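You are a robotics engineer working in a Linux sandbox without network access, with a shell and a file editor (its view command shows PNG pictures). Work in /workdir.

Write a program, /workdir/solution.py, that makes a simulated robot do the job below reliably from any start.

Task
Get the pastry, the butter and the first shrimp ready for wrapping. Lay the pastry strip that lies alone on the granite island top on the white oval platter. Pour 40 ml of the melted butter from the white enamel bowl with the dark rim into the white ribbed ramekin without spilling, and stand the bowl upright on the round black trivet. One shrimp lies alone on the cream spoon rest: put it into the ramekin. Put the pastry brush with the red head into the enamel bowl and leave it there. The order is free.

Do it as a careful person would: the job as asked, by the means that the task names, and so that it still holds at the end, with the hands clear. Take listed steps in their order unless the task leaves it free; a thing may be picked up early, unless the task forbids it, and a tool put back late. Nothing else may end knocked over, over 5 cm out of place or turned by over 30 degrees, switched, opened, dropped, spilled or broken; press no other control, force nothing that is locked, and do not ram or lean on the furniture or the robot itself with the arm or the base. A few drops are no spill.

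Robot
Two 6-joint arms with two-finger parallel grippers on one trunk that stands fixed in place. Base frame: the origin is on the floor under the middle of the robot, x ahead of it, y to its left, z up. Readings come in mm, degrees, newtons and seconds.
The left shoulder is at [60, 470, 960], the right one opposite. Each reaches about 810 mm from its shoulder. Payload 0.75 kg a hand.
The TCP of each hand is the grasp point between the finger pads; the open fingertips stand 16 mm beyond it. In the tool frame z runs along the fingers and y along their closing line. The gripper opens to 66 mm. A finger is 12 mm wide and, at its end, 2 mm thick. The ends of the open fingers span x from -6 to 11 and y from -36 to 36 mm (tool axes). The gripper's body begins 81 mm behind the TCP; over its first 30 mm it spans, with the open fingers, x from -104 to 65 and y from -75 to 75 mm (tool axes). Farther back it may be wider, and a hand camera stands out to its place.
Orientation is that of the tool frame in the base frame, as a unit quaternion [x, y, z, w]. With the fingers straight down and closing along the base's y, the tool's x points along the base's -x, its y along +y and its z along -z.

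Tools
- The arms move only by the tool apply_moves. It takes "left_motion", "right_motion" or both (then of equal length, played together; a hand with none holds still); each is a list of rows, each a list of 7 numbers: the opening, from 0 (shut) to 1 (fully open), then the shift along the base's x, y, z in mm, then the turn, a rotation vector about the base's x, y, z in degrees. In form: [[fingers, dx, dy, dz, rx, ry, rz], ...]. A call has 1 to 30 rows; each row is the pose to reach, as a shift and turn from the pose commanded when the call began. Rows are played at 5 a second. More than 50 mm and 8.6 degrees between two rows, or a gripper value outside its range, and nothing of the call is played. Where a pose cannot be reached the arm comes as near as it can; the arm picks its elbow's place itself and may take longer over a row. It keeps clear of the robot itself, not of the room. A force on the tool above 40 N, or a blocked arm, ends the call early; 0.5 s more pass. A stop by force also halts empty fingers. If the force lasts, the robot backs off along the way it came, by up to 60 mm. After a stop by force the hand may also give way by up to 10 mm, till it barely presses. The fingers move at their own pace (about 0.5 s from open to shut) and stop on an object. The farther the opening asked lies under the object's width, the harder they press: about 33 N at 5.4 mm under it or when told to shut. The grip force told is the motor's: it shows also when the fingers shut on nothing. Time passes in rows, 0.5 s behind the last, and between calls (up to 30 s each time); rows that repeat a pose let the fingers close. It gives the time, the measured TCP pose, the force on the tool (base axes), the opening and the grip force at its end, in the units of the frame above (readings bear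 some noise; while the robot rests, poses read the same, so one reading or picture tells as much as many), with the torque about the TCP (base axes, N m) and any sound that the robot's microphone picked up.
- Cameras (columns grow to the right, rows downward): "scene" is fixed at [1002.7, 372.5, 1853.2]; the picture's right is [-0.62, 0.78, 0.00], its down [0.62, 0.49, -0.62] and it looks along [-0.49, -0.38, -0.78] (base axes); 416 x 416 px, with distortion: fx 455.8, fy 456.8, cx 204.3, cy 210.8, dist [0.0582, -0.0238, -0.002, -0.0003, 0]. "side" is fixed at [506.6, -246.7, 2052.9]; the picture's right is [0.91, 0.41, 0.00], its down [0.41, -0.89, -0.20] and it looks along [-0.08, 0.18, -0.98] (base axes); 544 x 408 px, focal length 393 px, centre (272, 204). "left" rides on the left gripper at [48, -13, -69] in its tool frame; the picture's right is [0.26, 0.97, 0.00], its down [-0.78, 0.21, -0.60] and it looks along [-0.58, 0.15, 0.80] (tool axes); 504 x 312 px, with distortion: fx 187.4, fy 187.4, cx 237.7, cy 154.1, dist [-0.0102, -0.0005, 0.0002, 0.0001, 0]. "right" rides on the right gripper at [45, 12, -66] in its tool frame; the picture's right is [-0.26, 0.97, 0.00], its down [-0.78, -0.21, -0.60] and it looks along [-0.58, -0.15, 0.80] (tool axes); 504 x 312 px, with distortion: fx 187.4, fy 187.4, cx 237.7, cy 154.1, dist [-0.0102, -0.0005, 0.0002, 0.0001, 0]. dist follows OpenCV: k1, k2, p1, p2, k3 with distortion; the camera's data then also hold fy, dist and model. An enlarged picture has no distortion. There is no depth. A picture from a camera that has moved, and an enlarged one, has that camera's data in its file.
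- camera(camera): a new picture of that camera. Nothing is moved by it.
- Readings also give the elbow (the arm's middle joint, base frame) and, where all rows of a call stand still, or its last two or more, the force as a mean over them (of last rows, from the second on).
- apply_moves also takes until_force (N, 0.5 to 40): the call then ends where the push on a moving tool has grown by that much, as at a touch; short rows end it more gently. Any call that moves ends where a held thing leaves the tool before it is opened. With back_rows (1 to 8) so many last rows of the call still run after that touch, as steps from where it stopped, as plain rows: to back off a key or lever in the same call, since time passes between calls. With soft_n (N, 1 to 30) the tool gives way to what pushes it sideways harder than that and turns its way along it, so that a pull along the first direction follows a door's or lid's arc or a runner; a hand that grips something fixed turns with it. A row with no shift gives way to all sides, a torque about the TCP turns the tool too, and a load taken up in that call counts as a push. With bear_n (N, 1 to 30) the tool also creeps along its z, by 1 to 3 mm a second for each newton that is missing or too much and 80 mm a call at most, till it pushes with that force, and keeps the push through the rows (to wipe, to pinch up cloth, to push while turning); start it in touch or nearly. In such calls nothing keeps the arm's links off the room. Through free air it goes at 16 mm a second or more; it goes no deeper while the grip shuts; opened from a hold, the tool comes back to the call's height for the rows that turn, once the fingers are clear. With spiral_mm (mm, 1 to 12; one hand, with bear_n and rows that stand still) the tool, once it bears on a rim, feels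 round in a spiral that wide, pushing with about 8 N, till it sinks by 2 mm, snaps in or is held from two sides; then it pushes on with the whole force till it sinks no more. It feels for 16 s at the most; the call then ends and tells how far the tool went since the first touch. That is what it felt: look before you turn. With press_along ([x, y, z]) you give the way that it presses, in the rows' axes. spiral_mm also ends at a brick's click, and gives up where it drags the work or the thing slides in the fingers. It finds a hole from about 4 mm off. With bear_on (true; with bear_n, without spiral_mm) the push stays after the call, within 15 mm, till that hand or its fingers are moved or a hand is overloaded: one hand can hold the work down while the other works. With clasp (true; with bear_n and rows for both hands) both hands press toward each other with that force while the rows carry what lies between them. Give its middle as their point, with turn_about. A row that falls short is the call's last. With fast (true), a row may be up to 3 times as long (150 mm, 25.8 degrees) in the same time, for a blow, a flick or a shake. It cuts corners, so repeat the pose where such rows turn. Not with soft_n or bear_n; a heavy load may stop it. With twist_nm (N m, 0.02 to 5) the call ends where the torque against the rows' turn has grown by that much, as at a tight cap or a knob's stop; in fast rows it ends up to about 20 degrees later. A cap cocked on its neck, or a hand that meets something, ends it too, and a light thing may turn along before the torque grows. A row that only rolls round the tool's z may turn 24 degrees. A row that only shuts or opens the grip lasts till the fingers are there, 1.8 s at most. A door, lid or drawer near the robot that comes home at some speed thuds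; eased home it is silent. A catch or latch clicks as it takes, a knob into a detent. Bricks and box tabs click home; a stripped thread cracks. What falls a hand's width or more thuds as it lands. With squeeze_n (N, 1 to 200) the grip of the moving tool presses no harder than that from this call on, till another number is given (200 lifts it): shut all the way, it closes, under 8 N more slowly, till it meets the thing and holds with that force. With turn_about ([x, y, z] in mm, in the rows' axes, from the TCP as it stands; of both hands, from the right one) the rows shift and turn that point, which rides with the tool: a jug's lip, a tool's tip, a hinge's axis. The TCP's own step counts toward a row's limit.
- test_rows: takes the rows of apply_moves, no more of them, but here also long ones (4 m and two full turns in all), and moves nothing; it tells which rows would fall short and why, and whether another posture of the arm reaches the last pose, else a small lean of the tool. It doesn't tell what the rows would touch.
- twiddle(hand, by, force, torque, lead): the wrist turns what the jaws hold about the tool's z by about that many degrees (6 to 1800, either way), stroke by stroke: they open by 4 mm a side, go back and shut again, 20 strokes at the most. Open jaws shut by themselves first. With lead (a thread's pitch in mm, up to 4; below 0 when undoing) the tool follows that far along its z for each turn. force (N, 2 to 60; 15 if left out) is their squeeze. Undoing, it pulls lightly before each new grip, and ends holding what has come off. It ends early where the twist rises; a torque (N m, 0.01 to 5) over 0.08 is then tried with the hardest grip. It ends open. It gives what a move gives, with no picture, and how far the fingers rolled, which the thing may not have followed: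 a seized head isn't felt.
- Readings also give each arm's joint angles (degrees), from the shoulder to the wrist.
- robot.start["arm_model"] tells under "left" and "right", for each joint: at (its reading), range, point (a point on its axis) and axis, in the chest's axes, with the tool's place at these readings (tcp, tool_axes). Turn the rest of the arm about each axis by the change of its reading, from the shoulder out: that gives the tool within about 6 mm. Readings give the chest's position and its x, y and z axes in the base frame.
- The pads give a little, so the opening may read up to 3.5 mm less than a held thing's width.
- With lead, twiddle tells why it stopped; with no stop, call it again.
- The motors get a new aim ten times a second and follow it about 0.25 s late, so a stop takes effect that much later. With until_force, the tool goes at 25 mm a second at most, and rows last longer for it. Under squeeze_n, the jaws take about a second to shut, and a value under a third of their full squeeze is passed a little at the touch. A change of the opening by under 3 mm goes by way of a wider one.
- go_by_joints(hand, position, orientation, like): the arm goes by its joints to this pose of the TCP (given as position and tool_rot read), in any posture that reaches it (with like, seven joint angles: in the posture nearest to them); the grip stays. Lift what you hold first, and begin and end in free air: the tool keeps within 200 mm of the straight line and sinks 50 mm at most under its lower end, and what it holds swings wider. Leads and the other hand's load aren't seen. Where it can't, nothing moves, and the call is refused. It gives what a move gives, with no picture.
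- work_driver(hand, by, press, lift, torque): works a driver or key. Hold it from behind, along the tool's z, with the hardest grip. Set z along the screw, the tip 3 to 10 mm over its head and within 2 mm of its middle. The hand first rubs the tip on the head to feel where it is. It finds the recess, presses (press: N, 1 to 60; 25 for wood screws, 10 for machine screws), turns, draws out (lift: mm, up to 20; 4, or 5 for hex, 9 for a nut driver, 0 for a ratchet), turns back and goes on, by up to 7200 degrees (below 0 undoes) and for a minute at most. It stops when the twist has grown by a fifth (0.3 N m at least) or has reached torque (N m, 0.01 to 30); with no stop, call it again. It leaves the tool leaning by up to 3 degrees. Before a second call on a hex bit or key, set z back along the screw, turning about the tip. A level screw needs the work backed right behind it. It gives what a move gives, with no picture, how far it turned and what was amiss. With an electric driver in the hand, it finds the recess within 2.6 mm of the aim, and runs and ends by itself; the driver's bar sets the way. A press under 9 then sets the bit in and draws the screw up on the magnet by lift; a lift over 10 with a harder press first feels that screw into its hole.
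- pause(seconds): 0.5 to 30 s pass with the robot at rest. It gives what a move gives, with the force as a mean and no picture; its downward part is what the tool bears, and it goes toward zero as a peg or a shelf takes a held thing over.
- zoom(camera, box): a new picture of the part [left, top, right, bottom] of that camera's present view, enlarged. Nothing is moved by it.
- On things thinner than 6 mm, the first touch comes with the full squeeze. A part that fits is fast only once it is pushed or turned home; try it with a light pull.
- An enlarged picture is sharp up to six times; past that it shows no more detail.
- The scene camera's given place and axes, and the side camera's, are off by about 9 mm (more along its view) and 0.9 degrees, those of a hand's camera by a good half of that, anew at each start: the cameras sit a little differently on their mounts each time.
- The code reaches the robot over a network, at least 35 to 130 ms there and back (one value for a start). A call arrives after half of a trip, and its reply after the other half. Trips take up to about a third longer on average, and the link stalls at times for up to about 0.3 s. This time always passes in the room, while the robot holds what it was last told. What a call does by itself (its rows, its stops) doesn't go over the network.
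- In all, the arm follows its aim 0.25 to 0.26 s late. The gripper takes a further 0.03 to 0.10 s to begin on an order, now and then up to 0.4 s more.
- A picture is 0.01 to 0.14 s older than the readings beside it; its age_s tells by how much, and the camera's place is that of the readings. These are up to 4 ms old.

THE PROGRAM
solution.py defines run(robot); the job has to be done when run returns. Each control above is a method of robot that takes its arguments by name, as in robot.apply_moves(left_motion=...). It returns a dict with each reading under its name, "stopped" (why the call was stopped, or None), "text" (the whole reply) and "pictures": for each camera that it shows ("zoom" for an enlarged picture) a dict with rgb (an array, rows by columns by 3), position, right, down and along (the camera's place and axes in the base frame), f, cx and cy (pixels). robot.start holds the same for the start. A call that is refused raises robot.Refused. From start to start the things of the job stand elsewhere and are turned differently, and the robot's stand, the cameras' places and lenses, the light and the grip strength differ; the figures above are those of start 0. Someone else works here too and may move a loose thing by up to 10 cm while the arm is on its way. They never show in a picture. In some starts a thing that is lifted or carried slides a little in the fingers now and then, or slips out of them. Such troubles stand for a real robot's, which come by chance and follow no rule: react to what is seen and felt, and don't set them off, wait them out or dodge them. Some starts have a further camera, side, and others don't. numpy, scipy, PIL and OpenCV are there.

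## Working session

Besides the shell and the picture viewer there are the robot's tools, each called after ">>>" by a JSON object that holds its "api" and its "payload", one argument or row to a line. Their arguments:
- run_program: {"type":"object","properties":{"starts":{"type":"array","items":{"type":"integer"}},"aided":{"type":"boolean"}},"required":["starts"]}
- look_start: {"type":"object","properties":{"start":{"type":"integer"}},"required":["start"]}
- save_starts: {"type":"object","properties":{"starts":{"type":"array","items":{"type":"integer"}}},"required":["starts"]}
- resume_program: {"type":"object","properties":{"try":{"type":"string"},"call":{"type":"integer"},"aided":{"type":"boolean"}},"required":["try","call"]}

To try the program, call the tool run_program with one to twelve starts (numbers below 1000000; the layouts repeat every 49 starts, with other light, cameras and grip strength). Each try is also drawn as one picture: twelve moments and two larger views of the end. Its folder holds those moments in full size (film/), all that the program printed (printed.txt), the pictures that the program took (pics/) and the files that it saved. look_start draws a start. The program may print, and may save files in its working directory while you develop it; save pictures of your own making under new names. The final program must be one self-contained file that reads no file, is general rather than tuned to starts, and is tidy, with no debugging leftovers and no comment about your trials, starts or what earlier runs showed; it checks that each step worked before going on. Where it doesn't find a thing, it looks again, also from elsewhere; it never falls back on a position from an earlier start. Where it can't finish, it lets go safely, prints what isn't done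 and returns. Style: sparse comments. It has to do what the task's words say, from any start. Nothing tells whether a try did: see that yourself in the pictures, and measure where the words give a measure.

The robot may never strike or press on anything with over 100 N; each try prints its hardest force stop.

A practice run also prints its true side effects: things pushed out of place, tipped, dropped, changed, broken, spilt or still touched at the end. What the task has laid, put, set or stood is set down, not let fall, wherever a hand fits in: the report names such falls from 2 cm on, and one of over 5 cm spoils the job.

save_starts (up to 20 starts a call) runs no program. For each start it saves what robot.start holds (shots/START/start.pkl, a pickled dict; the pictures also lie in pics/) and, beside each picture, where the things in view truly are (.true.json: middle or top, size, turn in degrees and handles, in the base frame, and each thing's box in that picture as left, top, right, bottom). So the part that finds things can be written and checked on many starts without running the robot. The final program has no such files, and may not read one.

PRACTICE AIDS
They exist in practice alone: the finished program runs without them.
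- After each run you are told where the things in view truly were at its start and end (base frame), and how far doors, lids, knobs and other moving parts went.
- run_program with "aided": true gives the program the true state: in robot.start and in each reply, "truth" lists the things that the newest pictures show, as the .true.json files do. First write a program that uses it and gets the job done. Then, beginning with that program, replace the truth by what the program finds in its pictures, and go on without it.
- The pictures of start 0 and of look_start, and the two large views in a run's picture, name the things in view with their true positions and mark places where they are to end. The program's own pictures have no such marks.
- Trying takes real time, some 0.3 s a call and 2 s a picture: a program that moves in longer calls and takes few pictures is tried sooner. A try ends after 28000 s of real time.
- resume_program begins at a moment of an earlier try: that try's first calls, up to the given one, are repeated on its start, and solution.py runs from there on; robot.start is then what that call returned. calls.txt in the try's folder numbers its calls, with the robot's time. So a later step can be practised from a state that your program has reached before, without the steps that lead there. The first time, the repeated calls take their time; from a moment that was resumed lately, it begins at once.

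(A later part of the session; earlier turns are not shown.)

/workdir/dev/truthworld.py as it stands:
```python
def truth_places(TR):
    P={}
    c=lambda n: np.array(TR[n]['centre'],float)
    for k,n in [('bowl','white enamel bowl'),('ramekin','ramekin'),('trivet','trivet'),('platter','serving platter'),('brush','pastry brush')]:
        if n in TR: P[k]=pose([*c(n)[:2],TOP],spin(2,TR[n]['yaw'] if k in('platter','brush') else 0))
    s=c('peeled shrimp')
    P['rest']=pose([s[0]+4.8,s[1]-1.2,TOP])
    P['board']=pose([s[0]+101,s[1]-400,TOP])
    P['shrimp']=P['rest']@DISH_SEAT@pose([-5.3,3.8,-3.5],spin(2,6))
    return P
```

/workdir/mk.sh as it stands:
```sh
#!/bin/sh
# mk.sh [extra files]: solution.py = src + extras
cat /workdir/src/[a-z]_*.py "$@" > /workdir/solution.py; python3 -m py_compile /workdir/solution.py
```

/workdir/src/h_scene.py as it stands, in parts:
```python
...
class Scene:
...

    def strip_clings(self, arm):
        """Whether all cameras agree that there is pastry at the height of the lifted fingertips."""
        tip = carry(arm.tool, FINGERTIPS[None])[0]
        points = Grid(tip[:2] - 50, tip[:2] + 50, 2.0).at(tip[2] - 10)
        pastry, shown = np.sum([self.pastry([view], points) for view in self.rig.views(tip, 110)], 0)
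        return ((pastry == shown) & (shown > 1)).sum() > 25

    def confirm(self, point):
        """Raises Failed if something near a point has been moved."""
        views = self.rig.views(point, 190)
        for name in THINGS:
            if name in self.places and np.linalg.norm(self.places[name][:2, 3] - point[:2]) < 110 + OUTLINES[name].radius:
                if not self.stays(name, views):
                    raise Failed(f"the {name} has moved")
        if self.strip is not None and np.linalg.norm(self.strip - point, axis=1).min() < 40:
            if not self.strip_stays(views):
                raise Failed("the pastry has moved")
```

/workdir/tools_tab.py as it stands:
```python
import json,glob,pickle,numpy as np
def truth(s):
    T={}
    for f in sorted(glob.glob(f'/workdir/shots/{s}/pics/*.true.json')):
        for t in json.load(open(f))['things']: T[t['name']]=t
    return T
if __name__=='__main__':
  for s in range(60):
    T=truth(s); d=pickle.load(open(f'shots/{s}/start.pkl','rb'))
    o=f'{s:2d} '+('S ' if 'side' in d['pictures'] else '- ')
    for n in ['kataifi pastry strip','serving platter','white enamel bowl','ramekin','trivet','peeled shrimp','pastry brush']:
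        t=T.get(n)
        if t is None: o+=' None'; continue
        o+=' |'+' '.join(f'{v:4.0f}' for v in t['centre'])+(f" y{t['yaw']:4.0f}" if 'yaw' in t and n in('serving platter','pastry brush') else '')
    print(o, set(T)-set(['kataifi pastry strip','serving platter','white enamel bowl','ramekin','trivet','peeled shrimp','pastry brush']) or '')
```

```bash
cd /workdir && cp -r src old/src6 && python3 - <<'E'
import re
p='src/h_scene.py'; s=open(p).read()
a=s.index('    def strip_clings'); b=s.index('    def confirm')
open(p,'w').write(s[:a]+s[b:])
E
grep -n FINGERTIPS src/*.py; cat src/b_kin.py src/c_room.py src/d_view.py
```

```text
src/g_plan.py:7:FINGERTIPS = np.array([2.5, 0, 16])
src/g_plan.py:71:    return pose(np.zeros(3), spin(2, skew) @ spin(0, bank) @ attitude(0, lean, flip)) @ pose(-FINGERTIPS), skew, bank
src/g_plan.py:135:    plans, pinch = [], carry(np.linalg.inv(held), FINGERTIPS[None])[0] * [1, 0, 0]
src/g_plan.py:246:    grips = pose(-depth[:, None] * UP) @ rim_grips(42, RAMEKIN_HEIGHT, 0, slant, side) @ pose(FINGERTIPS * [-1, 0, 0])


# ---------------------------------------------------------------- kinematics

SHOULDER = {"left": np.array([60.0, 470, 960]), "right": np.array([60.0, -470, 960])}
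MIRROR = {"left": np.array([-1, 1, 1, -1, 1, -1]), "right": np.ones(6)}
UPPER, FORE, WRIST, CRANK = 305.85, 300.0, 200.0, 11.23
JOINT_LOW = np.array([-170, -100, 19, -165, 12, -168])
JOINT_HIGH = np.array([170, 68.5, 170, 165, 123, 168])


def skeleton(hand, q):
    """Elbow, wrist and tool pose at the joint angles q."""
    q = np.asarray(q, float)
    base = spin(2, q[..., 0])
    fore = base @ spin(1, q[..., 1] + q[..., 2])
    R = fore @ spin(2, q[..., 3]) @ spin(1, q[..., 4]) @ spin(2, q[..., 5])
    elbow = SHOULDER[hand] + UPPER * (base @ spin(1, q[..., 1] + CRANK))[..., 2]
    wrist = elbow + FORE * fore[..., 2]
    return elbow, wrist, pose(wrist + WRIST * R[..., 2], R)


def forward(hand, q):
    return skeleton(hand, q)[2]


def inverse(hand, T):
    """Elbow-up joint angles; a pose out of reach gives a straight elbow."""
    w = T[..., :3, 3] - WRIST * T[..., :3, 2] - SHOULDER[hand]
    span = np.linalg.norm(w, axis=-1)
    bend = np.arccos(np.clip((span ** 2 - UPPER ** 2 - FORE ** 2) / (2 * UPPER * FORE), -1, 1))
    tilt = np.arccos(w[..., 2] / span) - np.arctan2(FORE * np.sin(bend), UPPER + FORE * np.cos(bend))
    q = [bearing(w), np.degrees(tilt) - CRANK, np.degrees(bend) + CRANK]
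    M = np.swapaxes(spin(2, q[0]) @ spin(1, q[1] + q[2]), -1, -2) @ T[..., :3, :3]
    q += [np.degrees(np.arctan2(M[..., 1, 2], M[..., 0, 2])),
          np.degrees(np.arccos(np.clip(M[..., 2, 2], -1, 1))),
          np.degrees(np.arctan2(M[..., 2, 1], -M[..., 2, 0]))]
    return np.stack(q, -1)


def joint_room(q):
    return np.minimum(q - JOINT_LOW, JOINT_HIGH - q).min(-1)


def raised(hand, q, height):
    """The joint angles after the shoulder alone has lifted the hand by about that much."""
    reach = np.linalg.norm((forward(hand, q)[..., :3, 3] - SHOULDER[hand])[..., :2], axis=-1)
    return q - np.degrees(height / reach)[..., None] * [0, 1, 0, 0, 0, 0]


def above(hand, T, height):
    return forward(hand, raised(hand, inverse(hand, T), height))


# ---------------------------------------------------------------- shapes and clearances

class Turned:
    """A solid of revolution, given by its (radius, height) outline; squash narrows it along y."""

    def __init__(self, outline, squash=1.0):
        self.outline, self.squash = np.array(outline, float), squash
        image = np.ones((720, 560), np.uint8)
        cv2.fillPoly(image, [np.round(2 * self.outline + [0, 200]).astype(np.int32)], 0)
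        outside, inside = (cv2.distanceTransform(i, cv2.DIST_L2, 5) for i in (image, 1 - image))
        self.table = (outside - inside) / 2

    def distance(self, p):
        r = np.hypot(p[..., 0], p[..., 1] / self.squash)
        rows, columns = np.clip(2 * p[..., 2] + 200.5, 0, 719), np.minimum(2 * r + 0.5, 559)
        return self.table[rows.astype(int), columns.astype(int)] * self.squash ** 0.3

    def skin(self):
        return np.concatenate([ring(r, z, 24) for r, z in self.outline if r]) * [1, self.squash, 1]


class Block:
    def __init__(self, low, high):
        self.low, self.high = np.array(low, np.float32), np.array(high, np.float32)

    def distance(self, p):
        out = np.maximum(self.low - p, p - self.high)
        return np.linalg.norm(np.maximum(out, 0), axis=-1) + np.minimum(out.max(-1), 0)

    def skin(self):
        return np.array(list(itertools.product(*map(np.linspace, self.low, self.high, (5, 2, 2)))), float)


class Solid:
    """A thing's parts; seat is their frame within the thing's frame."""

    def __init__(self, *parts, seat=np.eye(4)):
        self.parts, self.seat = parts, seat
        self.skins = [carry(seat, part.skin()) for part in parts]
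        self.skin = np.concatenate(self.skins)

    def distance(self, points, T):
        T = (T @ self.seat).astype(np.float32)
        local = (points.astype(np.float32) - T[:3, 3]) @ T[:3, :3]
        return np.min([part.distance(local) for part in self.parts], 0)


def ring(radius, z, count=72):
    return radius * heading(np.arange(count) * 360 / count) + [0, 0, z]


BOWL_RIM, BOWL_HEIGHT, BOWL_FLARE = 79.0, 76.0, 13.0
RAMEKIN_RADIUS, RAMEKIN_HEIGHT, RAMEKIN_BORE, RAMEKIN_FLOOR = 45.0, 46.5, 39.0, 8.5
PLATTER_LENGTH, PLATTER_OVAL, PLATTER_HEIGHT, PLATTER_FLOOR = 150.0, 0.69, 28.0, 6.0
TRIVET_RADIUS, TRIVET_HEIGHT = 90.0, 18.0
DISH_RADIUS, DISH_DEPTH, DISH_SEAT = 47.0, 12.5, pose([0, 0, 24], spin(1, -16.6))
BRUSH_LENGTH, BRUSH_HEIGHT = 103.0, 11.0
BOARD_HEIGHT = 38.0

SHAPES = {
    "bowl": Solid(Turned([(0, 0), (40, 0), (51, 11), (60, 24), (68.5, 41), (73, 61), (81, 73), (81, 78), (76, 78),
                          (70, 61), (65, 41), (57, 25), (48, 13), (38, 4), (0, 4)])),
    "ramekin": Solid(Turned([(0, 0), (45, 0), (45, 46.5), (40, 46.5), (39, 8.5), (0, 8.5)])),
    "platter": Solid(Turned([(0, 0), (105, 0), (150, 24), (150, 28), (146, 28), (103, 6), (0, 6)], PLATTER_OVAL)),
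    "trivet": Solid(Turned([(0, 0), (90, 0), (90, 18), (0, 18)])),
    "rest": Solid(Turned([(0, -16), (29, -16), (47.5, -2), (47.5, 0.5), (44.5, 0.5), (28, -12.5), (0, -12.5)]),
                  Block((45, -14, -6), (115, 14, 2)), seat=DISH_SEAT),
    "shrimp": Solid(Block((-29, -22, -7), (8, -3, 7)), Block((2, -8, -7), (21, 33, 7))),
    "brush": Solid(Block((-103, -10, 0), (45, 10, 11)), Block((45, -18, 0), (103, 18, 11))),
    "board": Solid(Block((0, 0, 0), (400, 620, BOARD_HEIGHT))),
}


def finger_points(width):
    """Points along the edges of each of the two fingers, in the tool frame."""
    z = np.r_[16:-44:-3.5, -48:-72:-6]
    low, high, thick = (np.interp(-z, [-16, 20, 55], v) for v in ([-4, -14, -27], [9, 18, 29], [2, 16, 31]))
    middle = (low + high) / 2
    edges = [(low, 0), (middle, 0), (high, 0), (low, thick), (middle, thick), (high, thick)]
    return [np.concatenate([np.c_[x, side * (width / 2 + t + 0 * z), z] for x, t in edges]) for side in (-1, 1)]


def body_balls(hand):
    """Balls (x, y, z, radius) that fill the gripper's body and its two camera mounts."""
    y = np.linspace(-69, 69, 13)
    rail = [np.c_[np.interp(abs(y), [15, 69], x), y, 0 * y + z, 0 * y + 8]
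            for z, ends in ((-77, ([-16, -14], [0, 0], [15, 12])), (-89, ([-31, -16], [28, 14])),
                            (-98, ([-32, -14], [20, 12]))) for x in ends]
    side = 12.5 if hand == "right" else -12.5
    others = [(52, side, -81, 15), (38, side, -87, 8), (-97, -9, -114, 22), (-97, 9, -114, 22), (-76, -9, -122, 20),
              (-76, 9, -122, 20), (-50, 0, -124, 18)] + [(-3, 0, z, 34) for z in range(-120, -201, -20)]
    return np.concatenate(rail + [others])


BODY = {hand: body_balls(hand) for hand in HANDS}


def link_points(start, end, count):
    return start[..., None, :] + np.linspace(0, 1, count)[:, None] * (end - start)[..., None, :]


def arm_balls(hand, T):
    """Centres and radii of balls that fill the forearm and the gripper's body."""
    elbow, wrist, _ = skeleton(hand, inverse(hand, T))
    return (np.concatenate([carry(T, BODY[hand][:, :3]), link_points(wrist, elbow, 12)], -2),
            np.r_[BODY[hand][:, 3], [32] * 12])


def clearance(points, places, radii=0.0):
    """The least distance of each set of points or balls from the placed things."""
    least = np.full(points.shape[:-2], 60.0)
    for name, T in places.items():
        least = np.minimum(least, (SHAPES[name].distance(points, T) - radii).min(-1))
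    return least


def without(places, *names):
    return {name: place for name, place in places.items() if name not in names}


def only(places, *names):
    return {name: place for name, place in places.items() if name in names}


def ground(points, places):
    """The height of the surface on which a thing would lie at each of the points."""
    height, flat = np.full(points.shape[:-1], TOP), points[..., None, :] * [1, 1, 0]
    for z in TOP + np.arange(0.5, BOARD_HEIGHT):
        height[clearance(flat + z * UP, only(places, "platter", "trivet", "board")) < 0] = z + 0.5
    return height


# ---------------------------------------------------------------- pictures

class View:
    """A picture with its camera; T is the camera's pose (right, down, along)."""

    def __init__(self, picture, name):
        self.name, self.rgb = name, np.ascontiguousarray(picture["rgb"])
        u, _, vt = np.linalg.svd(np.array([picture[k] for k in ("right", "down", "along")], float).T)
        self.told = pose(picture["position"], u @ vt)
        self.T = self.told
        self.f = np.array([picture["f"], picture.get("fy", picture["f"])], float)
        self.centre = np.array([picture["cx"], picture["cy"]], float) - 0.5
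        self.dist = np.array(picture.get("dist", np.zeros(5)), float)
        self.size = np.array(self.rgb.shape[1::-1])
        self.q, self.hidden, self.colours = None, np.zeros(self.rgb.shape[:2], np.uint8), None

    @property
    def eye(self):
        return self.T[:3, 3]

    def rays(self, points):
        d = (points - self.eye) @ self.T[:3, :3]
        return d[..., :2] / np.maximum(d[..., 2:], 1e-3)

    def project(self, points):
        n = np.clip(self.rays(points), -3, 3)
        x, y = n[..., 0], n[..., 1]
        k1, k2, p1, p2, k3 = self.dist
        r = np.minimum(x * x + y * y, 3)
        return self.centre + self.f * np.stack([x * k + 2 * p1 * x * y + p2 * (r + 2 * x * x),
                                                y * k + 2 * p2 * x * y + p1 * (r + 2 * y * y)], -1)

    def sample(self, points, image=None):
        """The picture's values at a grid of points, and which of them it shows."""
        u = self.project(points).astype(np.float32)
        inside = ((u > 1) & (u < self.size - 2)).all(-1)
        inside &= cv2.remap(self.hidden, u[..., 0], u[..., 1], cv2.INTER_NEAREST) == 0
        return cv2.remap(self.rgb if image is None else image, u[..., 0], u[..., 1], cv2.INTER_LINEAR), inside

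    def pixel_size(self, points):
        return ((points - self.eye) @ self.T[:3, 2]) / self.f[0]

    def coarseness(self, points):
        """The length on a level surface that one pixel covers."""
        d = self.eye - points
        return self.pixel_size(points) * np.linalg.norm(d, axis=-1) / np.maximum(d[..., 2], 1)

    def mask_hull(self, points):
        points = points[self.pixel_size(points) * self.f[0] > 6]
        if len(points):
            hull = cv2.convexHull(self.project(points).astype(np.int32))
            cv2.fillConvexPoly(self.hidden, hull, 1)
            cv2.polylines(self.hidden, [hull], True, 1, int(np.clip(3 / self.pixel_size(points).mean(), 1, 40)))

    def cover(self, name, T):
        """Marks the pixels that a thing covers."""
        for skin in SHAPES[name].skins:
            self.mask_hull(carry(T, skin))

    def apart_from(self, places):
        view = copy.copy(self)
        view.hidden = self.hidden.copy()
        for name, T in places.items():
            view.cover(name, T)
        return view

    def hide(self, hand, T, width):
        """Marks the pixels that an arm covers."""
        for finger in finger_points(width):
            self.mask_hull(carry(T, finger))
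        if hand != self.name:
            centres, radii = arm_balls(hand, T)
            centres, radii = np.r_[centres, link_points(centres[-1], SHOULDER[hand], 8)], np.r_[radii, [55] * 8]
            for u, size, radius in zip(self.project(centres), self.pixel_size(centres), radii):
                if size * self.f[0] > 2 * radius:
                    cv2.circle(self.hidden, (int(u[0]), int(u[1])), int((radius + 5) / size), 1, -1)

    def tints(self, points):
        """Lightness, red over green and green over blue, as logarithms, at a grid of points."""
        if self.colours is None:
            size = (self.eye[2] - TOP) / self.f[0]
            r, g, b = np.log(blur(self.rgb, np.clip(0.4 / size, 0.4, 3)) + 4).transpose(2, 0, 1)
            self.colours = np.dstack([(r + g + b) / 3, r - g, g - b])
        return self.sample(points, self.colours)


def on_plane(T, rays, z=TOP):
    d = np.c_[rays, np.ones(len(rays))] @ T[:3, :3].T
    return T[:3, 3] + d * ((z - T[2, 3]) / d[:, 2])[:, None]


class Grid:
    """A level raster: rows run along x, columns along y."""

    def __init__(self, low, high, step):
        self.low, self.step = np.array(low[:2], float), step
        self.xy = np.stack(np.meshgrid(np.arange(low[0], high[0], step), np.arange(low[1], high[1], step),
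                                       indexing="ij"), -1)
        self.shape = self.xy.shape[:2]

    def at(self, z):
        return np.dstack([self.xy, np.full(self.shape, z)])

    def place(self, cells, z=TOP):
        xy = self.low + self.step * np.asarray(cells, float)
        return np.concatenate([xy, np.full(xy.shape[:-1] + (1,), z)], -1)

    def mosaic(self, views, z=TOP):
        image, shown = np.zeros(self.shape + (3,), np.uint8), np.zeros(self.shape, bool)
        points = self.at(z)
        for view in views:
            part, inside = view.sample(points)
            image[inside] = part[inside]
            shown |= inside
        return image, shown


def blur(image, sigma):
    return cv2.GaussianBlur(np.asarray(image, np.float32), (0, 0), sigma)


def disc(radius):
    return cv2.getStructuringElement(cv2.MORPH_ELLIPSE, (2 * int(radius) + 1,) * 2)


# ---------------------------------------------------------------- calibration on the granite's pattern

ISLAND = Grid((200, -750), (860, 620), 1.5)


def speckle(image, shown):
    grey, weight = np.log(image.mean(2) + 12) * shown, shown.astype(np.float32)
    fine, coarse = (blur(grey, s) / np.maximum(blur(weight, s), 1e-3) for s in (1, 5))
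    return (fine - coarse) * weight


def peak_offset(a, b, c):
    return (a - c) / (2 * (a - 2 * b + c) - 1e-9)


def match_patches(a, shown_a, b, shown_b, reach, spacing, tolerance, half=11):
    """Pairs of places on the top that show the same patch of stone in two rasters."""
    whole = cv2.erode(shown_a.astype(np.uint8), np.ones((2 * half + 1,) * 2, np.uint8), borderValue=0)
    pairs = []
    for i, j in np.argwhere((whole & shown_b)[::spacing, ::spacing]) * spacing:
        patch = a[i - half:i + half + 1, j - half:j + half + 1]
        weak, strong = np.linalg.eigvalsh(np.cov(np.reshape(np.gradient(patch), (2, -1))))
        if patch.std() < 0.03 or weak < 0.15 * strong:
            continue
        i0, j0 = max(0, i - half - reach), max(0, j - half - reach)
        fit = cv2.matchTemplate(b[i0:i + half + reach + 1, j0:j + half + reach + 1], patch, cv2.TM_CCOEFF_NORMED)
        y, x = np.unravel_index(fit.argmax(), fit.shape)
        if fit[y, x] > 0.6 and 0 < y < fit.shape[0] - 1 and 0 < x < fit.shape[1] - 1:
            pairs.append([[i, j], [i0 + half + y + peak_offset(*fit[y - 1:y + 2, x]),
                                   j0 + half + x + peak_offset(*fit[y, x - 1:x + 2])]])
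    if len(pairs) < 15:
        return None
    here, there = ISLAND.place(pairs).transpose(1, 0, 2)
    mask = cv2.findHomography(here[:, :2], there[:, :2], cv2.RANSAC, tolerance, maxIters=4000)[1]
    if mask is None or mask.sum() < 15:
        return None
    return here[mask.ravel() > 0], there[mask.ravel() > 0]


def tie(views, chart, reference, rough):
    """Rays of one camera and of the reference camera that meet on the top."""
    view = views[0]
    for reach, spacing, tolerance in [(50, 14, 4.0), (5, 12, 1.5)] if rough else [(5, 12, 1.0)]:
        image, shown = ISLAND.mosaic(views)
        points = ISLAND.at(TOP)
        slant = np.linalg.norm(points - view.eye, axis=-1) / (view.eye[2] - TOP)
        shown &= view.pixel_size(points) * slant < 4.5
        pairs = match_patches(speckle(image, shown), shown, *chart, reach, spacing, tolerance)
        if pairs is None:
            return None
        rays, start = view.rays(pairs[0]), view.T

        def misfit(x):
            return np.r_[(on_plane(start @ nudge(x), rays) - pairs[1])[:, :2].ravel(), x / 20]

        moved = start @ nudge(least_squares(misfit, np.zeros(6), loss="soft_l1").x)
        for each in views:
            each.T = moved
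    keep = np.linspace(0, len(rays) - 1, min(len(rays), 50 if view.q is not None else 200)).astype(int)
    return view, rays[keep], reference.rays(pairs[1])[keep]


class Calibration:
    """The joints' zero errors and the errors of every camera's mount."""

    def __init__(self, fixed):
        self.mount = {name: np.zeros(6) for name in (*fixed, *HANDS)}
        self.zero = {hand: np.zeros(6) for hand in HANDS}

    def correction(self, hand, q):
        """Turns a pose as read at the joint angles q into the true one."""
        return forward(hand, q + self.zero[hand]) @ np.linalg.inv(forward(hand, q))

    def camera_pose(self, view):
        T = view.told @ nudge(self.mount[view.name])
        return T if view.q is None else self.correction(view.name, view.q) @ T

    def fit(self, fixed, shots):
        """fixed: the tiles of each fixed camera; shots: pictures of the hands' cameras."""
        names = sorted(fixed, key=lambda name: -unit(fixed[name][0].eye - MIDDLE)[2])
        tiles = fixed[names[0]]
        others = [fixed[name] for name in names[1:]] + [[shot] for shot in shots]
        arrays = list(self.mount.values()) + list(self.zero.values())
        spread = np.concatenate([[7, 7, 7, .6, .6, .6]] * len(fixed) + [[4, 4, 4, .35, .35, .35]] * 2
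                                + [[.7, .4, .5, 2.5, 2, 2.5]] * 2)

        def assign(x):
            for array, values in zip(arrays, x.reshape(-1, 6)):
                array[:] = values

        def misfit(x):
            assign(x)
            reference, parts = self.camera_pose(tiles[0]), [x / spread]
            for view, rays, known in ties:
                T, spots = self.camera_pose(view), on_plane(reference, known)
                d = (spots - T[:3, 3]) @ T[:3, :3]
                parts.append(((d[:, :2] / d[:, 2:] - rays) / (0.0005 if view.q is None else 0.004)).ravel())
            return np.concatenate(parts)

        for rough in (True, False):
            image, shown = ISLAND.mosaic(tiles)
            chart = speckle(image, shown), shown
            ties = [t for t in (tie(views, chart, tiles[0], rough) for views in others) if t]
            assign(least_squares(misfit, np.concatenate(arrays), loss="soft_l1", f_scale=2, x_scale=spread).x)
            for view in itertools.chain(tiles, *others):
                view.T = self.camera_pose(view)
        return {hand: sum(t[0].name == hand for t in ties) for hand in HANDS}
```

```bash
cd /workdir && cat src/e_sight.py
```

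```text
# ---------------------------------------------------------------- finding things by their outlines

LIGHTER, DARKER = np.array([8.0, 0, 0]), np.array([-4.0, 0, 0])
REDDER, GREYER = np.array([0, 4.0, -1.5]), np.array([0, -12.0, -16])
BLACKER, WOODIER, CREAMIER = np.array([-1.0, -4, -4]), np.array([0, 4.0, 6]), np.array([0, -26.0, 20])
SLIDES, TURNS = [50, 50, 0, 0, 0, 0], [50, 50, 0, 0, 0, 20]
SLIPS = {"bowl": [8, 4, 8, 4, 12, 4], "brush": [6, 1, 6, 0.5, 8, 1]}  # between the fingers


def edges(line, colour):
    """Rows of point, direction and colour for a line that has more of that colour on its left."""
    return np.c_[line, unit(np.gradient(np.asarray(line, float), axis=0)), np.tile(colour, (len(line), 1))]


def band(spine, half_width, colour):
    """The two long edges of a band that has more of that colour than its surroundings."""
    side = unit(np.cross(np.gradient(spine, axis=0), UP)) * np.reshape(half_width, (-1, 1))
    return np.r_[edges(spine + side, colour), edges((spine - side)[::-1], colour)]


def patches(more, less, colour):
    """Rows of two points, the first of which has more of that colour."""
    return np.c_[more, less, np.tile(colour, (len(more), 1))]


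def resampled(line, count):
    line = np.asarray(line, float)
    run = np.r_[0, np.cumsum(np.linalg.norm(np.diff(line, axis=0), axis=1))]
    return np.stack([np.interp(np.linspace(0, run[-1], count), run, c) for c in line.T], -1)


class Outline:
    """How a thing looks in its own frame, the turns to try and how freely it can shift and turn."""

    def __init__(self, lines, areas=(), turns=(0,), freedom=SLIDES):
        self.points, self.tangents, self.colours = np.split(np.concatenate(lines), 3, axis=1)
        self.normals = unit(np.cross(self.tangents, UP))
        pairs = np.concatenate([np.c_[self.points - 2.2 * self.normals, self.points + 2.2 * self.normals, self.colours],
                                *areas])
        self.pairs, self.contrasts = pairs[:, :6].reshape(-1, 2, 3), pairs[:, 6:]
        self.turns, self.freedom = turns, freedom
        self.radius = np.linalg.norm(self.pairs[..., :2], axis=-1).max()

    def candidates(self, views, ground, reach, count=4, step=2.0):
        """The poses on the plane ground, within reach of its origin, that suit the pictures best."""
        margin = int(self.radius / step) + 2
        grid = Grid(-np.array(reach) - margin * step, np.array(reach) + margin * step, step)
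        rows, columns = np.array(grid.shape) - 2 * margin
        heights = self.pairs[..., 2].mean(1)
        layers, which = np.unique(np.c_[np.round((heights - heights[0]) / 4) * 4 + heights[0], self.contrasts],
                                  axis=0, return_inverse=True)
        totals, seen = np.zeros((len(self.turns), rows, columns), np.float32), np.ones((rows, columns))
        offsets = np.round(self.pairs @ np.swapaxes(spin(2, self.turns), 1, 2)[:, None] / step).astype(int) + margin
        for group in cameras(views):
            for k, (z, *colour) in enumerate(layers):
                tints = tint_map(group, carry(ground, grid.at(z)))
                image = (tints @ colour).astype(np.float32)
                if np.isnan(image).all():
                    break
                seen += blur(np.isfinite(image), margin / 2)[margin:-margin, margin:-margin] / len(layers)
                for total, pairs in zip(totals, offsets[:, which.ravel() == k]):
                    for (i, j, _), (m, n, _) in pairs:
                        rise = image[i:i + rows, j:j + columns] - image[m:m + rows, n:n + columns]
                        total += np.clip(cv2.patchNaNs(rise, 0), -1, 1)
        best = totals.max(0) / np.sqrt(seen)
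        for _ in range(count):
            i, j = np.unravel_index(best.argmax(), best.shape)
            yield ground @ pose(grid.place([i + margin, j + margin], 0), spin(2, self.turns[totals[:, i, j].argmax()]))
            cv2.circle(best, (int(j), int(i)), 8, 0, -1)

    def nearest_edges(self, view, T, reach):
        """Which edges the picture shows near their expected place, and the planes of sight through them."""
        points, normals = carry(T, self.points), self.normals @ T[:3, :3].T
        shifts, t = np.arange(-reach - 5, reach + 5.1, 0.5), np.arange(-5, 5.1, 0.5)
        tints, shown = view.tints(points[:, None] + shifts[:, None] * normals[:, None])
        kernel = -t * np.exp(-(t / np.clip(0.6 * view.pixel_size(points).mean(), 1, 2)) ** 2 / 2)
        rise = cv2.filter2D((tints * self.colours[:, None]).sum(-1), -1, kernel[None] / kernel[t < 0].sum())
        k = (rise * np.exp(-(shifts / reach) ** 2))[:, 10:-10].argmax(1) + 10
        a, b, c = (rise[range(len(k)), k + d] for d in (-1, 0, 1))
        found = points + normals * (shifts[k] + np.clip(peak_offset(a, b, c), -1, 1) / 2)[:, None]
        across, size = unit(np.cross(self.tangents @ T[:3, :3].T, found - view.eye)), view.pixel_size(found)
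        good = shown.all(1) & (b > 0.4) & (size < 3.5 * abs((across * normals).sum(1)))
        across /= np.hypot(0.5, 0.5 * size)[:, None] * (1.5 if view.q is None else 1)
        return np.flatnonzero(good), across[good], (across * found).sum(1)[good]

    def refine(self, views, frame, freedom=None, reaches=(5, 3, 2), held=np.eye(4)):
        """Fits the pose, frame @ held, to the edges that the pictures show; the freedom is that of the frame."""
        freedom, x = np.array(freedom or self.freedom), np.zeros(6)

        def moved(x):
            return frame @ nudge(x * freedom) @ held

        def misfit(x):
            return np.r_[(planes * carry(moved(x), self.points[index])).sum(1) - offsets, x]

        for reach in reaches if views else ():
            found = [self.nearest_edges(view, moved(x), reach) for view in views]
            index, planes, offsets = map(np.concatenate, zip(*found))
            x = least_squares(misfit, x, loss="cauchy", f_scale=1.5, max_nfev=15).x
        return moved(x)

    def shift(self, T0, T1):
        return np.linalg.norm(carry(T1, self.points) - carry(T0, self.points), axis=1).mean()

    def support(self, views, T):
        """The share of the outline that the pictures bear out, less what they contradict; and the share in sight."""
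        points, total, count = carry(T, self.pairs), *np.zeros((2, len(self.pairs)))
        for view in views:
            tints, shown = view.tints(points)
            weight = shown.all(1) * np.clip(4 - view.coarseness(points[:, 0]), 0, 2)
            total += weight * np.clip(((tints[:, 0] - tints[:, 1]) * self.contrasts).sum(1), -1, 1)
            count += weight
        return (total / np.maximum(count, 1e-3)).mean(), np.mean(count > 0)

    def find(self, views, ground, reach):
        """The likeliest poses, each with its support and the share of it that is in sight."""
        poses = [self.refine(views, T) for T in self.candidates(views, ground, reach)]
        return sorted(((T, *self.support(views, T)) for T in poses), key=lambda found: -found[1])


def tint_map(views, points):
    """The tints at a grid of points, from the pictures of one camera; NaN where they show nothing clearly."""
    image = np.full(points.shape, np.nan, np.float32)
    for view in views:
        tints, shown = view.tints(points)
        shown &= view.coarseness(points) < 3.5
        image[shown] = tints[shown]
    return image


def brush_outline():
    def line(a, b, count):
        return np.linspace([*a, 7], [*b, 7], count)

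    head = line((52, 0), (96, 0), 8)
    lines = [band(line((48, 0), (99, 0), 8), 18.5, REDDER), edges(line((103, -14), (103, 14), 6), REDDER),
             edges(line((44, 10), (44, -10), 8), REDDER), edges(line((-104, 5), (-104, -5), 3), WOODIER),
             band(line((-95, 0), (20, 0), 14), np.interp(range(14), [7, 13], [9.5, 11.5]), WOODIER)]
    return Outline(lines, [patches(head, head + [0, y, 0], REDDER / 2) for y in (-26, 26)], range(0, 360, 3), TURNS)


def rest_outline():
    rim, inner, outer = (carry(DISH_SEAT, ring(r, -0.5, 48)[3:-2]) for r in (DISH_RADIUS, 41, 56))
    handle = carry(DISH_SEAT, np.linspace([54, 0, 0], [80, 0, 0], 8))
    return Outline([edges(rim, LIGHTER), band(handle, 13, LIGHTER)], [patches(inner[::2], outer[::2], CREAMIER)],
                   range(-30, 31, 6), TURNS)


def shrimp_outline():
    side = unit(np.cross(np.gradient(SHRIMP, axis=0), UP))
    cap = SHRIMP[0] + heading(np.linspace(130, 230, 5)) * [8, 11, 0]
    return Outline([band(SHRIMP, SHRIMP_WIDTH / 2, GREYER), edges(cap, GREYER)],
                   [patches(SHRIMP, SHRIMP + s * (SHRIMP_WIDTH[:, None] / 2 + 4) * side, GREYER) for s in (-1, 1)],
                   range(0, 360, 8), TURNS)


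SHRIMP = resampled(np.c_[[-23, -14, -4, 5, 11, 13, 12, 8, 3], [-14.5, -14, -12, -8, 0, 9, 18, 27, 32], [0] * 9], 14)
SHRIMP_WIDTH = np.interp(range(14), [0, 2, 5, 11, 13], [21, 24, 22, 17, 11])
OUTLINES = {
    "bowl": Outline([edges(ring(77, 76, 48), -DARKER), edges(ring(81.5, 75, 48), DARKER)],
                    [patches(ring(69, 76, 96), ring(78.5, 77, 96), LIGHTER / 2)]),
    "ramekin": Outline([edges(ring(40.5, 46.5, 36), -LIGHTER), edges(ring(45, 46, 36), LIGHTER)],
                       [patches(ring(30, 46.5, 18), ring(58, 46.5, 18), GREYER / 2)]),
    "trivet": Outline([edges(ring(TRIVET_RADIUS, 14), BLACKER)], [patches(ring(86, 17, 36), ring(99, 17, 36), BLACKER)]),
    "platter": Outline([edges(ring(PLATTER_LENGTH, 27) * [1, PLATTER_OVAL, 1], LIGHTER)], (), range(0, 180, 6), TURNS),
    "rest": rest_outline(),
    "brush": brush_outline(),
    "shrimp": shrimp_outline(),
}
SHRIMP_MIDDLE = np.array([-8.0, 6, 0])  # of the smallest circle round it


# ---------------------------------------------------------------- finding things by their colour

def cameras(views):
    """The pictures, grouped by the place that they were taken from."""
    return [list(group) for _, group in itertools.groupby(views, lambda view: tuple(view.eye))]


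def without_glare(view, rest):
    """A copy in which whatever is in the spoon rest's dish is either plain cream or plain shrimp."""
    rim = carry(rest @ DISH_SEAT, ring(42, -3))
    tints, shown = view.tints(rim[None])
    if shown.sum() < 10:
        return view
    cream, dish, view = np.median(tints[shown], 0), np.zeros_like(view.hidden), copy.copy(view)
    cv2.fillConvexPoly(dish, cv2.convexHull(view.project(rim).astype(np.int32)), 1)
    light, red, green = (view.colours[dish > 0] - cream).T
    grey = np.clip(30 * (red / 2 - green - np.maximum(light, 0) / 3) - 0.6, 0, 1) * (light < 0.28)
    view.colours = view.colours.copy()
    view.colours[dish > 0] = cream + grey[:, None] * [0, -0.02, -0.06]
    return view


def largest_patch(mask, gap_cells):
    mask = cv2.morphologyEx(mask.astype(np.uint8), cv2.MORPH_OPEN, disc(2))
    count, labels, sizes, _ = cv2.connectedComponentsWithStats(cv2.dilate(mask, disc(gap_cells)))
    return (mask > 0) & (labels == 1 + sizes[1:, cv2.CC_STAT_AREA].argmax()) if count > 1 else mask > 0


def pastry_in(views, points, stone):
    """Which of a grid of points some picture shows as pastry, and which it shows at all."""
    pastry, shown = np.zeros((2, *points.shape[:2]), bool)
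    for group in cameras(views):
        _, red, green = np.moveaxis(tint_map(group, points) - stone[group[0].name], -1, 0)
        yellow = blur(np.nan_to_num(green - 1.3 * red), 1)
        pastry |= (yellow > 0.055) & (green > 0) & (green < 0.25) & (red < 0.05)
        shown |= np.isfinite(red)
    return pastry, shown


def long_axis(points):
    return np.append(np.linalg.eigh(np.cov(points[:, :2].T))[1][:, 1], 0)


def strip_ends(points, inset):
    """Poses on the strip that far from each of its ends, with x running along it."""
    run = points @ long_axis(points)
    for end in points[[run.argmin(), run.argmax()]]:
        near, part = (points[np.linalg.norm(points - end, axis=1) < reach] for reach in (150, 100))
        for _ in range(3):
            axis = long_axis(part)
            axis *= np.sign(axis @ (part.mean(0) - end))
            depth = near @ axis - np.percentile(near @ axis, 1)
            part = near[depth < 75]
        off = abs(depth - min(inset, depth.max() / 2))
        yield pose(near[off < off.min() + 10].mean(0), spin(2, bearing(axis)))


def find_board(view, stone):
    """The cutting board, by the corner at which it comes nearest to the robot's right."""
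    grid = Grid((500, -700), (1000, 500), 4.0)
    tints, shown = view.tints(grid.at(TOP + BOARD_HEIGHT))
    wood = largest_patch(shown & (blur(tints[..., 2] - stone[2], 1) > 0.2), 0)
    if wood.sum() * grid.step ** 2 > 30000:
        return pose(np.percentile(grid.at(TOP)[wood], 0.5, axis=0))


ML_PER_MM, DRY_LEVEL = np.pi * RAMEKIN_BORE ** 2 / 1000, 9.0
YELLOW = np.array([-0.2, -1.3, 1])


def butter_volume(view, ramekin):
    """Millilitres in the ramekin, from the height at which its far wall turns yellow."""
    z = np.arange(38, 5, -0.1)
    wall = (RAMEKIN_BORE - 1) * heading(bearing(ramekin[:3, 3] - view.eye) + np.arange(-60, 61, 2.0))
    yellow = np.median(view.tints(carry(ramekin, wall + z[:, None, None] * UP))[0] @ YELLOW, axis=1)
    wet = yellow - np.median(yellow[:50]) > 0.16
    return max(ML_PER_MM * (z[wet.argmax()] - DRY_LEVEL), 0) if wet.any() else 0.0


def contents(view, vessel, wall, rim, radius, height):
    """The tints, less those of its white wall, of each square millimetre seen at some height inside a vessel."""
    level = Grid((-radius, -radius), (radius, radius), 1.0).at(height)
    eye = carry(np.linalg.inv(vessel), view.eye[None])[0]
    mouth = level + (eye - level) * (rim - height) / (eye[2] - height)
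    tints, shown = view.tints(carry(vessel, level))
    shown &= (np.hypot(level[..., 0], level[..., 1]) < radius) & (np.hypot(mouth[..., 0], mouth[..., 1]) < wall - 5)
    white, clear = view.tints(carry(vessel, ring(wall, rim)[None]))
    return tints[shown] - np.median(white[clear], 0) if clear.any() else np.zeros((0, 3))


def shows_shrimp(view, ramekin):
    """Whether there is something grey in the butter that is not a lamp's reflection."""
    tints = contents(view, ramekin, 42.5, RAMEKIN_HEIGHT, 36, 18)
    return ((tints @ YELLOW < 0.1) & (tints[:, 0] < 0.15)).sum() > 300


def shows_brush(view, bowl):
    return (contents(view, bowl, 70, BOWL_HEIGHT, 50, 30)[:, 1] > 0.4).sum() > 150
```

```bash
cd /workdir && cat src/g_plan.py
```

```text
# ---------------------------------------------------------------- planning

Plan = collections.namedtuple("Plan", "score hand pose place", defaults=(None, None, None))
NO_PLAN = Plan(-np.inf)
FINGERTIPS = np.array([2.5, 0, 16])
HOVER = 5.0  # flat things are planned with the fingertips this far over the ground, which is then felt for


def combinations(*values):
    return [a.ravel() for a in np.meshgrid(*values, indexing="ij")]


def best(plans, purpose=None):
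    plan = max([NO_PLAN, *plans], key=lambda plan: plan.score)
    if purpose and plan.pose is None and plan.place is None:
        raise Failed(f"there is no room or reach to {purpose}")
    return plan


def comfort(hand, T):
    """0 for poses far from the joints' limits and from a stretched elbow, down to minus infinity out of reach."""
    q = inverse(hand, T)
    slack = np.minimum(3 * joint_room(q), q[..., 2] - 25)
    return np.where(slack > 4, 2 * np.log(np.clip(slack, 4, 30) / 30), -np.inf)


def spare(hand, T, width, places):
    """By how much the arm keeps farther from things than it needs to."""
    centres, radii = arm_balls(hand, T)
    least = np.minimum((centres[..., 2] - radii).min(-1) - TOP, clearance(centres, places, radii)) - 6
    free = least > -2
    fingers = carry(T[free], np.concatenate(finger_points(width)))
    least[free] = np.min([least[free], clearance(fingers, without(places, "rest")) - 4,
                          3 * clearance(fingers, only(places, "rest")) - 3], 0)
    return least


def safety(hand, T, width, places, heights=(0, 14, 45)):
    """0 for poses that the arm comes down to with room to spare, down to minus infinity if it would touch."""
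    room = np.full(len(T), 12.0)
    for height in heights:
        free = room > -2
        room[free] = np.minimum(room[free], spare(hand, above(hand, T[free], height), width, places))
    return np.where(room > -2, np.interp(room, [-2, 0, 4, 12], [-8.5, -3, -0.5, 0]), -np.inf)


def ranked(hand, T, merit, width, places, count=1):
    """The indices and scores of the best tool poses, best first."""
    bound = merit + comfort(hand, T)
    order, score = np.argsort(-bound)[:np.isfinite(bound).sum()], np.full(len(T), -np.inf)
    for first in range(0, len(order), 300):
        part = order[first:first + 300]
        score[part] = bound[part] + safety(hand, T[part], width, places)
        if (score > bound[part[-1]] - 0.5).sum() >= count:
            break
    top = np.argsort(-score)[:min(count, np.isfinite(score).sum())]
    return zip(top, score[top])


def plan_put(hand, held, spots, merit, width, places):
    """The best of the poses spots for a thing that has the pose held in the tool frame."""
    T = spots @ np.linalg.inv(held)
    return best(Plan(score, hand, T[i], spots[i]) for i, score in ranked(hand, T, merit, width, places))


def pinches(skews, banks):
    """Tool poses with the fingertips' middle at the origin that close across x, with their skew and bank."""
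    skew, bank, lean, flip = combinations(skews, banks, np.arange(-75.0, 76, 3), [0.0, 180])
    return pose(np.zeros(3), spin(2, skew) @ spin(0, bank) @ attitude(0, lean, flip)) @ pose(-FINGERTIPS), skew, bank


def flat_pinches(point, along, places):
    """Pinches across a flat thing, with the fingertips just over what it lies on; their merits and skews."""
    grips, skew, _ = pinches(np.arange(-20.0, 21, 10), [0.0])
    T = pose([*point[:2], ground(point, places) + HOVER], spin(2, along)) @ grips
    T[:, 2, 3] += 6.5 * abs(T[:, 2, 0])
    return T, -(skew / 10) ** 2 - 3 * (1 + T[:, 2, 2]), skew


def rim_grips(radius, height, flare, slant, side):
    """Tool poses in a vessel's frame that pinch its wall at bearing 0, slanting along the wall."""
    return pose([radius, 0, height], spin(1, flare) @ spin(0, slant) @ spin(1, 180) @ spin(2, side))


def around(place, step):
    yaw = np.arange(0.0, 360, step)
    return place @ pose(np.zeros(3), spin(2, yaw))


def plan_viewpoint(arm, point, places, distances, elevation, azimuth=None, others=None):
    """A pose from which a hand's camera sees a point, clear of the other arm (at the poses others)."""
    wanted = elevation, distances[0]
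    around_it, elevation, roll, aside, distance = combinations(
        np.arange(0.0, 360, 15), wanted[0] + np.arange(-30, 13, 6.0), np.arange(0.0, 360, 30), [12.0, 22], distances)
    sight = attitude(around_it + 180, 90 - elevation, roll)
    R = sight @ spin(1, aside)
    T = pose(point - distance[:, None] * sight[:, :, 2] - R @ arm.mount[:3, 3], R)
    merit = -abs(elevation - wanted[0]) / 8 - (aside - 12) / 10 - 3 * np.log(distance / wanted[1])
    merit += comfort(arm.hand, T) - abs(arm.joints(T) - arm.q).max(1) / 120
    if azimuth is not None:
        merit -= (wrap(around_it - azimuth) / 25) ** 2 + abs(elevation - wanted[0]) / 4
    order = np.argsort(-merit)[:np.isfinite(merit).sum()]
    for first in range(0, len(order), 100):
        part = order[first:first + 100]
        free = (spare(arm.hand, T[part], FULL_OPENING, places) > 20) & (arm.other.gap_to(T[part], others) > 40)
        if free.any():
            return Plan(merit[part[free][0]], arm.hand, T[part[free][0]])
    return NO_PLAN


# the pastry strip

STRIP_LENGTH, STRIP_SAG = 212.0, 170.0
DRAPE_LEAD = np.array([170.0, 115, 70, 40, 18, 0])[:, None]  # of the pinch, toward where the free end is to lie
DRAPE_HEIGHT = np.array([205.0, 165, 125, 85, 48, 15])


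def plan_strip_grasp(points, places):
    """A pinch near one of the strip's ends; its place is the strip's middle, with x running away from that end."""
    plans = []
    for inset, hand in itertools.product((30, 50, 70), HANDS):
        for spot in strip_ends(points, inset):
            T, merit, _ = flat_pinches(spot[:3, 3], bearing(spot[:3, 0]), places)
            middle = spot @ pose([STRIP_LENGTH / 2 - inset, 0, 0])
            for i, score in ranked(hand, T, merit - (inset - 30) / 15, GRIPS["strip"].opening, places, 3):
                score += plan_drape(hand, np.linalg.inv(T[i]) @ middle, places).score
                plans.append(Plan(score, hand, T[i], middle))
    return best(plans, "take the pastry")


def plan_drape(hand, held, places):
    """The tool poses (place) that draw the hanging strip down onto the platter, and the one to let it go at."""
    plans, pinch = [], carry(np.linalg.inv(held), FINGERTIPS[None])[0] * [1, 0, 0]
    pitch, yaw = combinations(np.arange(-30.0, 31, 6), [-8.0, 0, 8])
    for way in around(places["platter"] @ pose([0, 0, PLATTER_FLOOR + 3]), 180):
        spots = way @ pose(np.zeros(3), spin(2, yaw)) @ pose(pinch, spin(1, pitch)) @ pose(-pinch)
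        end = plan_put(hand, held, spots, -abs(pitch) / 20 - abs(yaw) / 8, 30, places)
        for share, lean in itertools.product((1, 0.6, 0.2), (0, 12, 24, 36)) if end.hand else ():
            outward = lean * DRAPE_LEAD / DRAPE_LEAD[0] * unit(np.cross(end.pose[:3, 3] - SHOULDER[hand], UP))
            path = pose(end.pose[:3, 3] + share * DRAPE_LEAD * way[:3, 0], turn(outward) @ end.pose[:3, :3])
            path = above(hand, path, DRAPE_HEIGHT)
            strain = comfort(hand, path).min() - comfort(hand, end.pose)
            plans.append(Plan(end.score + strain - 10 * (1 - share) - lean / 30, hand, end.pose, path))
    return best(plans)


# the bowl

def bowl_pose(rim_centre, yaw, way, tilt):
    """The bowl at carrying height, tipped toward the bearing way."""
    R = spin(2, way) @ spin(1, tilt) @ spin(2, yaw - way)
    p = rim_centre - BOWL_HEIGHT * R[..., 2]
    p[..., 2] = CARRY_HEIGHT - (R[..., 2, :] @ SHAPES["bowl"].skin.T).min(-1)
    return pose(p, R)


def pouring(ramekin, yaw, way, tilt):
    """The bowl tipped with its lip just short of the ramekin's middle."""
    back = 16 + BOWL_RIM * np.cos(np.radians(tilt))
    return bowl_pose(ramekin[:3, 3] - back[..., None] * heading(way), yaw, way, tilt)


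def plan_pour(hand, held, places):
    """The score, the bowl's yaw and the bearing to pour toward, facing the other hand's camera."""
    way, offset = combinations(np.arange(-60.0, 61, 10), np.arange(90.0, 151, 15))
    score = -(way / 30) ** 2 - ((offset - 120) / 30) ** 2
    side = 1 if hand == "right" else -1
    way = side * (150 + way)
    for tilt in (25, 45, 62):
        bowls = pouring(places["ramekin"], way + side * offset, way, np.full(len(way), tilt))
        T = bowls @ np.linalg.inv(held)
        score += (comfort(hand, T) + safety(hand, T, 6, without(places, "bowl"), [0])) / 2
        score -= np.maximum(STRETCHED + 4 - inverse(hand, T)[:, 2], 0) / 3
        score[clearance(carry(bowls, SHAPES["bowl"].skin), without(places, "bowl")) < 8] = -np.inf
    i = score.argmax()
    return score[i], way[i] + side * offset[i], way[i]


def plan_bowl_stand(hand, held, yaw, places):
    spots = around(places["trivet"] @ pose([0, 0, TRIVET_HEIGHT]), 10)
    merit = -abs(wrap(bearing(spots[:, :3, 0]) - yaw)) / 60
    return plan_put(hand, held, spots, merit, GRIPS["bowl"].opening, without(places, "bowl"))


def plan_bowl_grasp(places):
    """A pinch of the bowl's wall from which it can be poured and then stood on the trivet."""
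    plans, bowls = [], around(places["bowl"], 5)
    for hand, slant, side in itertools.product(HANDS, (40, 25, 10), (-90, 90)):
        grip = rim_grips(73.4, 60.4, BOWL_FLARE, slant * (1 if hand == "right" else -1), side)
        score, yaw, _ = plan_pour(hand, np.linalg.inv(grip), places)
        score += plan_bowl_stand(hand, np.linalg.inv(grip), yaw, places).score - (40 - slant) / 20
        merit = score - abs(wrap(bearing(bowls[:, :3, 0]) - yaw)) / 60
        plans.append(plan_put(hand, np.linalg.inv(grip), bowls, merit, GRIPS["bowl"].opening, places))
    return best(plans, "take the bowl")


# the shrimp and the ramekin

RAMEKIN_LIFT, RAMEKIN_PLAY = 12.0, 40.0  # how high it is carried, and how far from its place it may be left


def shrimp_grasps(places):
    """The best pinches across the shrimp's body, were the ramekin not there; place is where the pinch turns it."""
    grips, skew, bank = pinches(np.arange(-32, 33, 8.0), np.arange(-24, 25, 8.0))
    i, depth = combinations(range(1, 12), [4.0, 2.0, 0.0])
    upright = spin(2, bearing(np.gradient(SHRIMP, axis=0))[i]) @ spin(0, 180 * (places["shrimp"][2, 2] < 0))
    spots = places["shrimp"] @ pose(SHRIMP[i], upright) @ pose(-depth[:, None] * UP)
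    T = (spots[:, None] @ grips).reshape(-1, 4, 4)
    merit = -((skew / 21) ** 2 + (bank / 21) ** 2 + (0.15 * (4 - depth) ** 2 + 0.07 * (i - 5.5) ** 2)[:, None]).ravel()
    plans = []
    for hand in HANDS:
        for k, _ in ranked(hand, T, merit, GRIPS["shrimp"].opening, without(places, "shrimp", "ramekin"), 200):
            spot, turned = spots[k // len(grips)], pose(np.zeros(3), spin(2, skew[k % len(grips)]))
            plans.append(Plan(merit[k], hand, T[k], spot @ turned @ np.linalg.inv(spot) @ places["shrimp"]))
    return plans


def free_grasps(grasps, places, count):
    for hand, group in itertools.groupby(grasps, lambda plan: plan.hand):
        merit, _, T, turned = map(np.array, zip(*group))
        for i, score in ranked(hand, T, merit, GRIPS["shrimp"].opening, without(places, "shrimp"), count):
            yield Plan(score, hand, T[i], turned[i])


def plan_shrimp_grasp(grasps, places):
    """The best pinch with which the shrimp can also be put into the ramekin."""
    return best(Plan(score + plan_shrimp_put(hand, np.linalg.inv(T) @ turned, places).score / 2, hand, T, turned)
                for score, hand, T, turned in free_grasps(grasps, places, 4))


def plan_shrimp_put(hand, held, places):
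    yaw, roll, pitch, drop = combinations(np.arange(0.0, 360, 15), *[np.arange(-36.0, 37, 12)] * 2, np.arange(0, 31, 6))
    R = spin(2, yaw) @ spin(0, roll + 180 * (held[2, 2] > 0)) @ spin(1, pitch)
    body = SHRIMP @ np.swapaxes(R, 1, 2)
    p = places["ramekin"][:3, 3] - R @ SHRIMP_MIDDLE
    p[:, 2] = places["ramekin"][2, 3] + RAMEKIN_FLOOR + 8 + drop - body[..., 2].min(1)
    fall = drop + body[..., 2].mean(1) - body[..., 2].min(1)
    return plan_put(hand, held, pose(p, R), -(fall / 12) ** 2, 24, without(places, "shrimp"))


def plan_ramekin_move(target, places):
    """A pinch of the ramekin's rim with which it can be set down at the target."""
    slant, side, depth = combinations(np.arange(-52.0, 53, 4), [-90.0, 90], [4.0, 1, -2])
    grips = pose(-depth[:, None] * UP) @ rim_grips(42, RAMEKIN_HEIGHT, 0, slant, side) @ pose(FINGERTIPS * [-1, 0, 0])
    T = (around(places["ramekin"], 10)[:, None] @ grips).reshape(-1, 4, 4)
    shift, width, plans = target - places["ramekin"][:3, 3], GRIPS["ramekin"].opening, []
    for hand in HANDS:
        merit = comfort(hand, shifted(T, shift)) - np.tile(abs(slant) / 40 + (4 - depth) / 4, 36)
        for share, height in ((1, 0), (0.5, RAMEKIN_LIFT)):
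            free = np.isfinite(merit)
            merit[free] += safety(hand, shifted(T[free], share * shift), width, without(places, "ramekin"), [height])
        plans += [Plan(score, hand, T[i], places["ramekin"]) for i, score in ranked(hand, T, merit, width, places)]
    return best(plans)


def plan_room_for_shrimp(grasps, places):
    """Where the ramekin had best stand while the shrimp is taken."""
    home, options = places["ramekin"], []
    for distance, way in zip(*combinations([22, 33, 60, 80, 100, 125], np.arange(0, 360, 15))):
        path = shifted(home, np.linspace(15, distance, 5)[:, None] * heading(way))
        if clearance(carry(path, SHAPES["ramekin"].skin), without(places, "ramekin")).min() > 6:
            cost = distance / 100 + 0.7 * (distance > RAMEKIN_PLAY)
            options.append((best(free_grasps(grasps, {**places, "ramekin": path[-1]}, 1)).score - cost, cost, path[-1]))
    plans = [plan_shrimp_grasp(grasps, places)._replace(place=home)]
    for score, cost, spot in sorted(options, key=lambda option: -option[0]):
        if score > best(plans).score + 0.5 and (len(plans) < 9 or best(plans) is NO_PLAN):
            score = plan_ramekin_move(spot[:3, 3], places).score / 2 - cost
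            plans.append(Plan(score + plan_shrimp_grasp(grasps, {**places, "ramekin": spot}).score, place=spot))
    return best(plans, "take the shrimp").place[:3, 3]


# the brush

def plan_brush_put(hand, held, places):
    """The head on the bowl's floor, the handle over its rim."""
    pitch, roll = combinations([34.0, 29, 39, 44], [0.0, -9, 9, -18, 18])
    tip = [28, 0, 7] + (2 * np.maximum(34 - pitch, 0) + abs(roll) / 4)[:, None] * UP
    spots = around(places["bowl"], 10)[:, None] @ pose(tip, spin(1, pitch) @ spin(0, roll)) @ pose([-BRUSH_LENGTH, 0, 0])
    merit = np.tile(-abs(pitch - 34) / 4 - abs(roll) / 7, len(spots))
    return plan_put(hand, held, spots.reshape(-1, 4, 4), merit, 34, without(places, "brush"))


def plan_brush_grasp(places):
    plans, brush = [], places["brush"]
    for hand, along in itertools.product(HANDS, (-58, -74)):
        pinch = brush[:3, 3] + along * brush[:3, 0]
        T, merit, skew = flat_pinches(pinch, bearing(brush[:3, 0]), places)
        merit -= abs(along + 58) / 20
        for i, score in ranked(hand, T, merit, GRIPS["brush"].opening, without(places, "brush"), 15):
            turned = pose(pinch, spin(2, skew[i])) @ shifted(brush, -pinch)
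            score += plan_brush_put(hand, np.linalg.inv(shifted(T[i], -HOVER * UP)) @ turned, places).score
            plans.append(Plan(score, hand, T[i], turned))
    return best(plans, "take the brush")
```

```bash
cd /workdir && ./mk.sh dev/log.py && cd dev && timeout 550 python3 dry.py 22 | tail -3; cd .. && ./mk.sh dev/log.py && wc -l solution.py
```

```text
t 544.4999999999997 calls 396 fails [] ml 38.9
544.4999999999997 396
1982 solution.py
```

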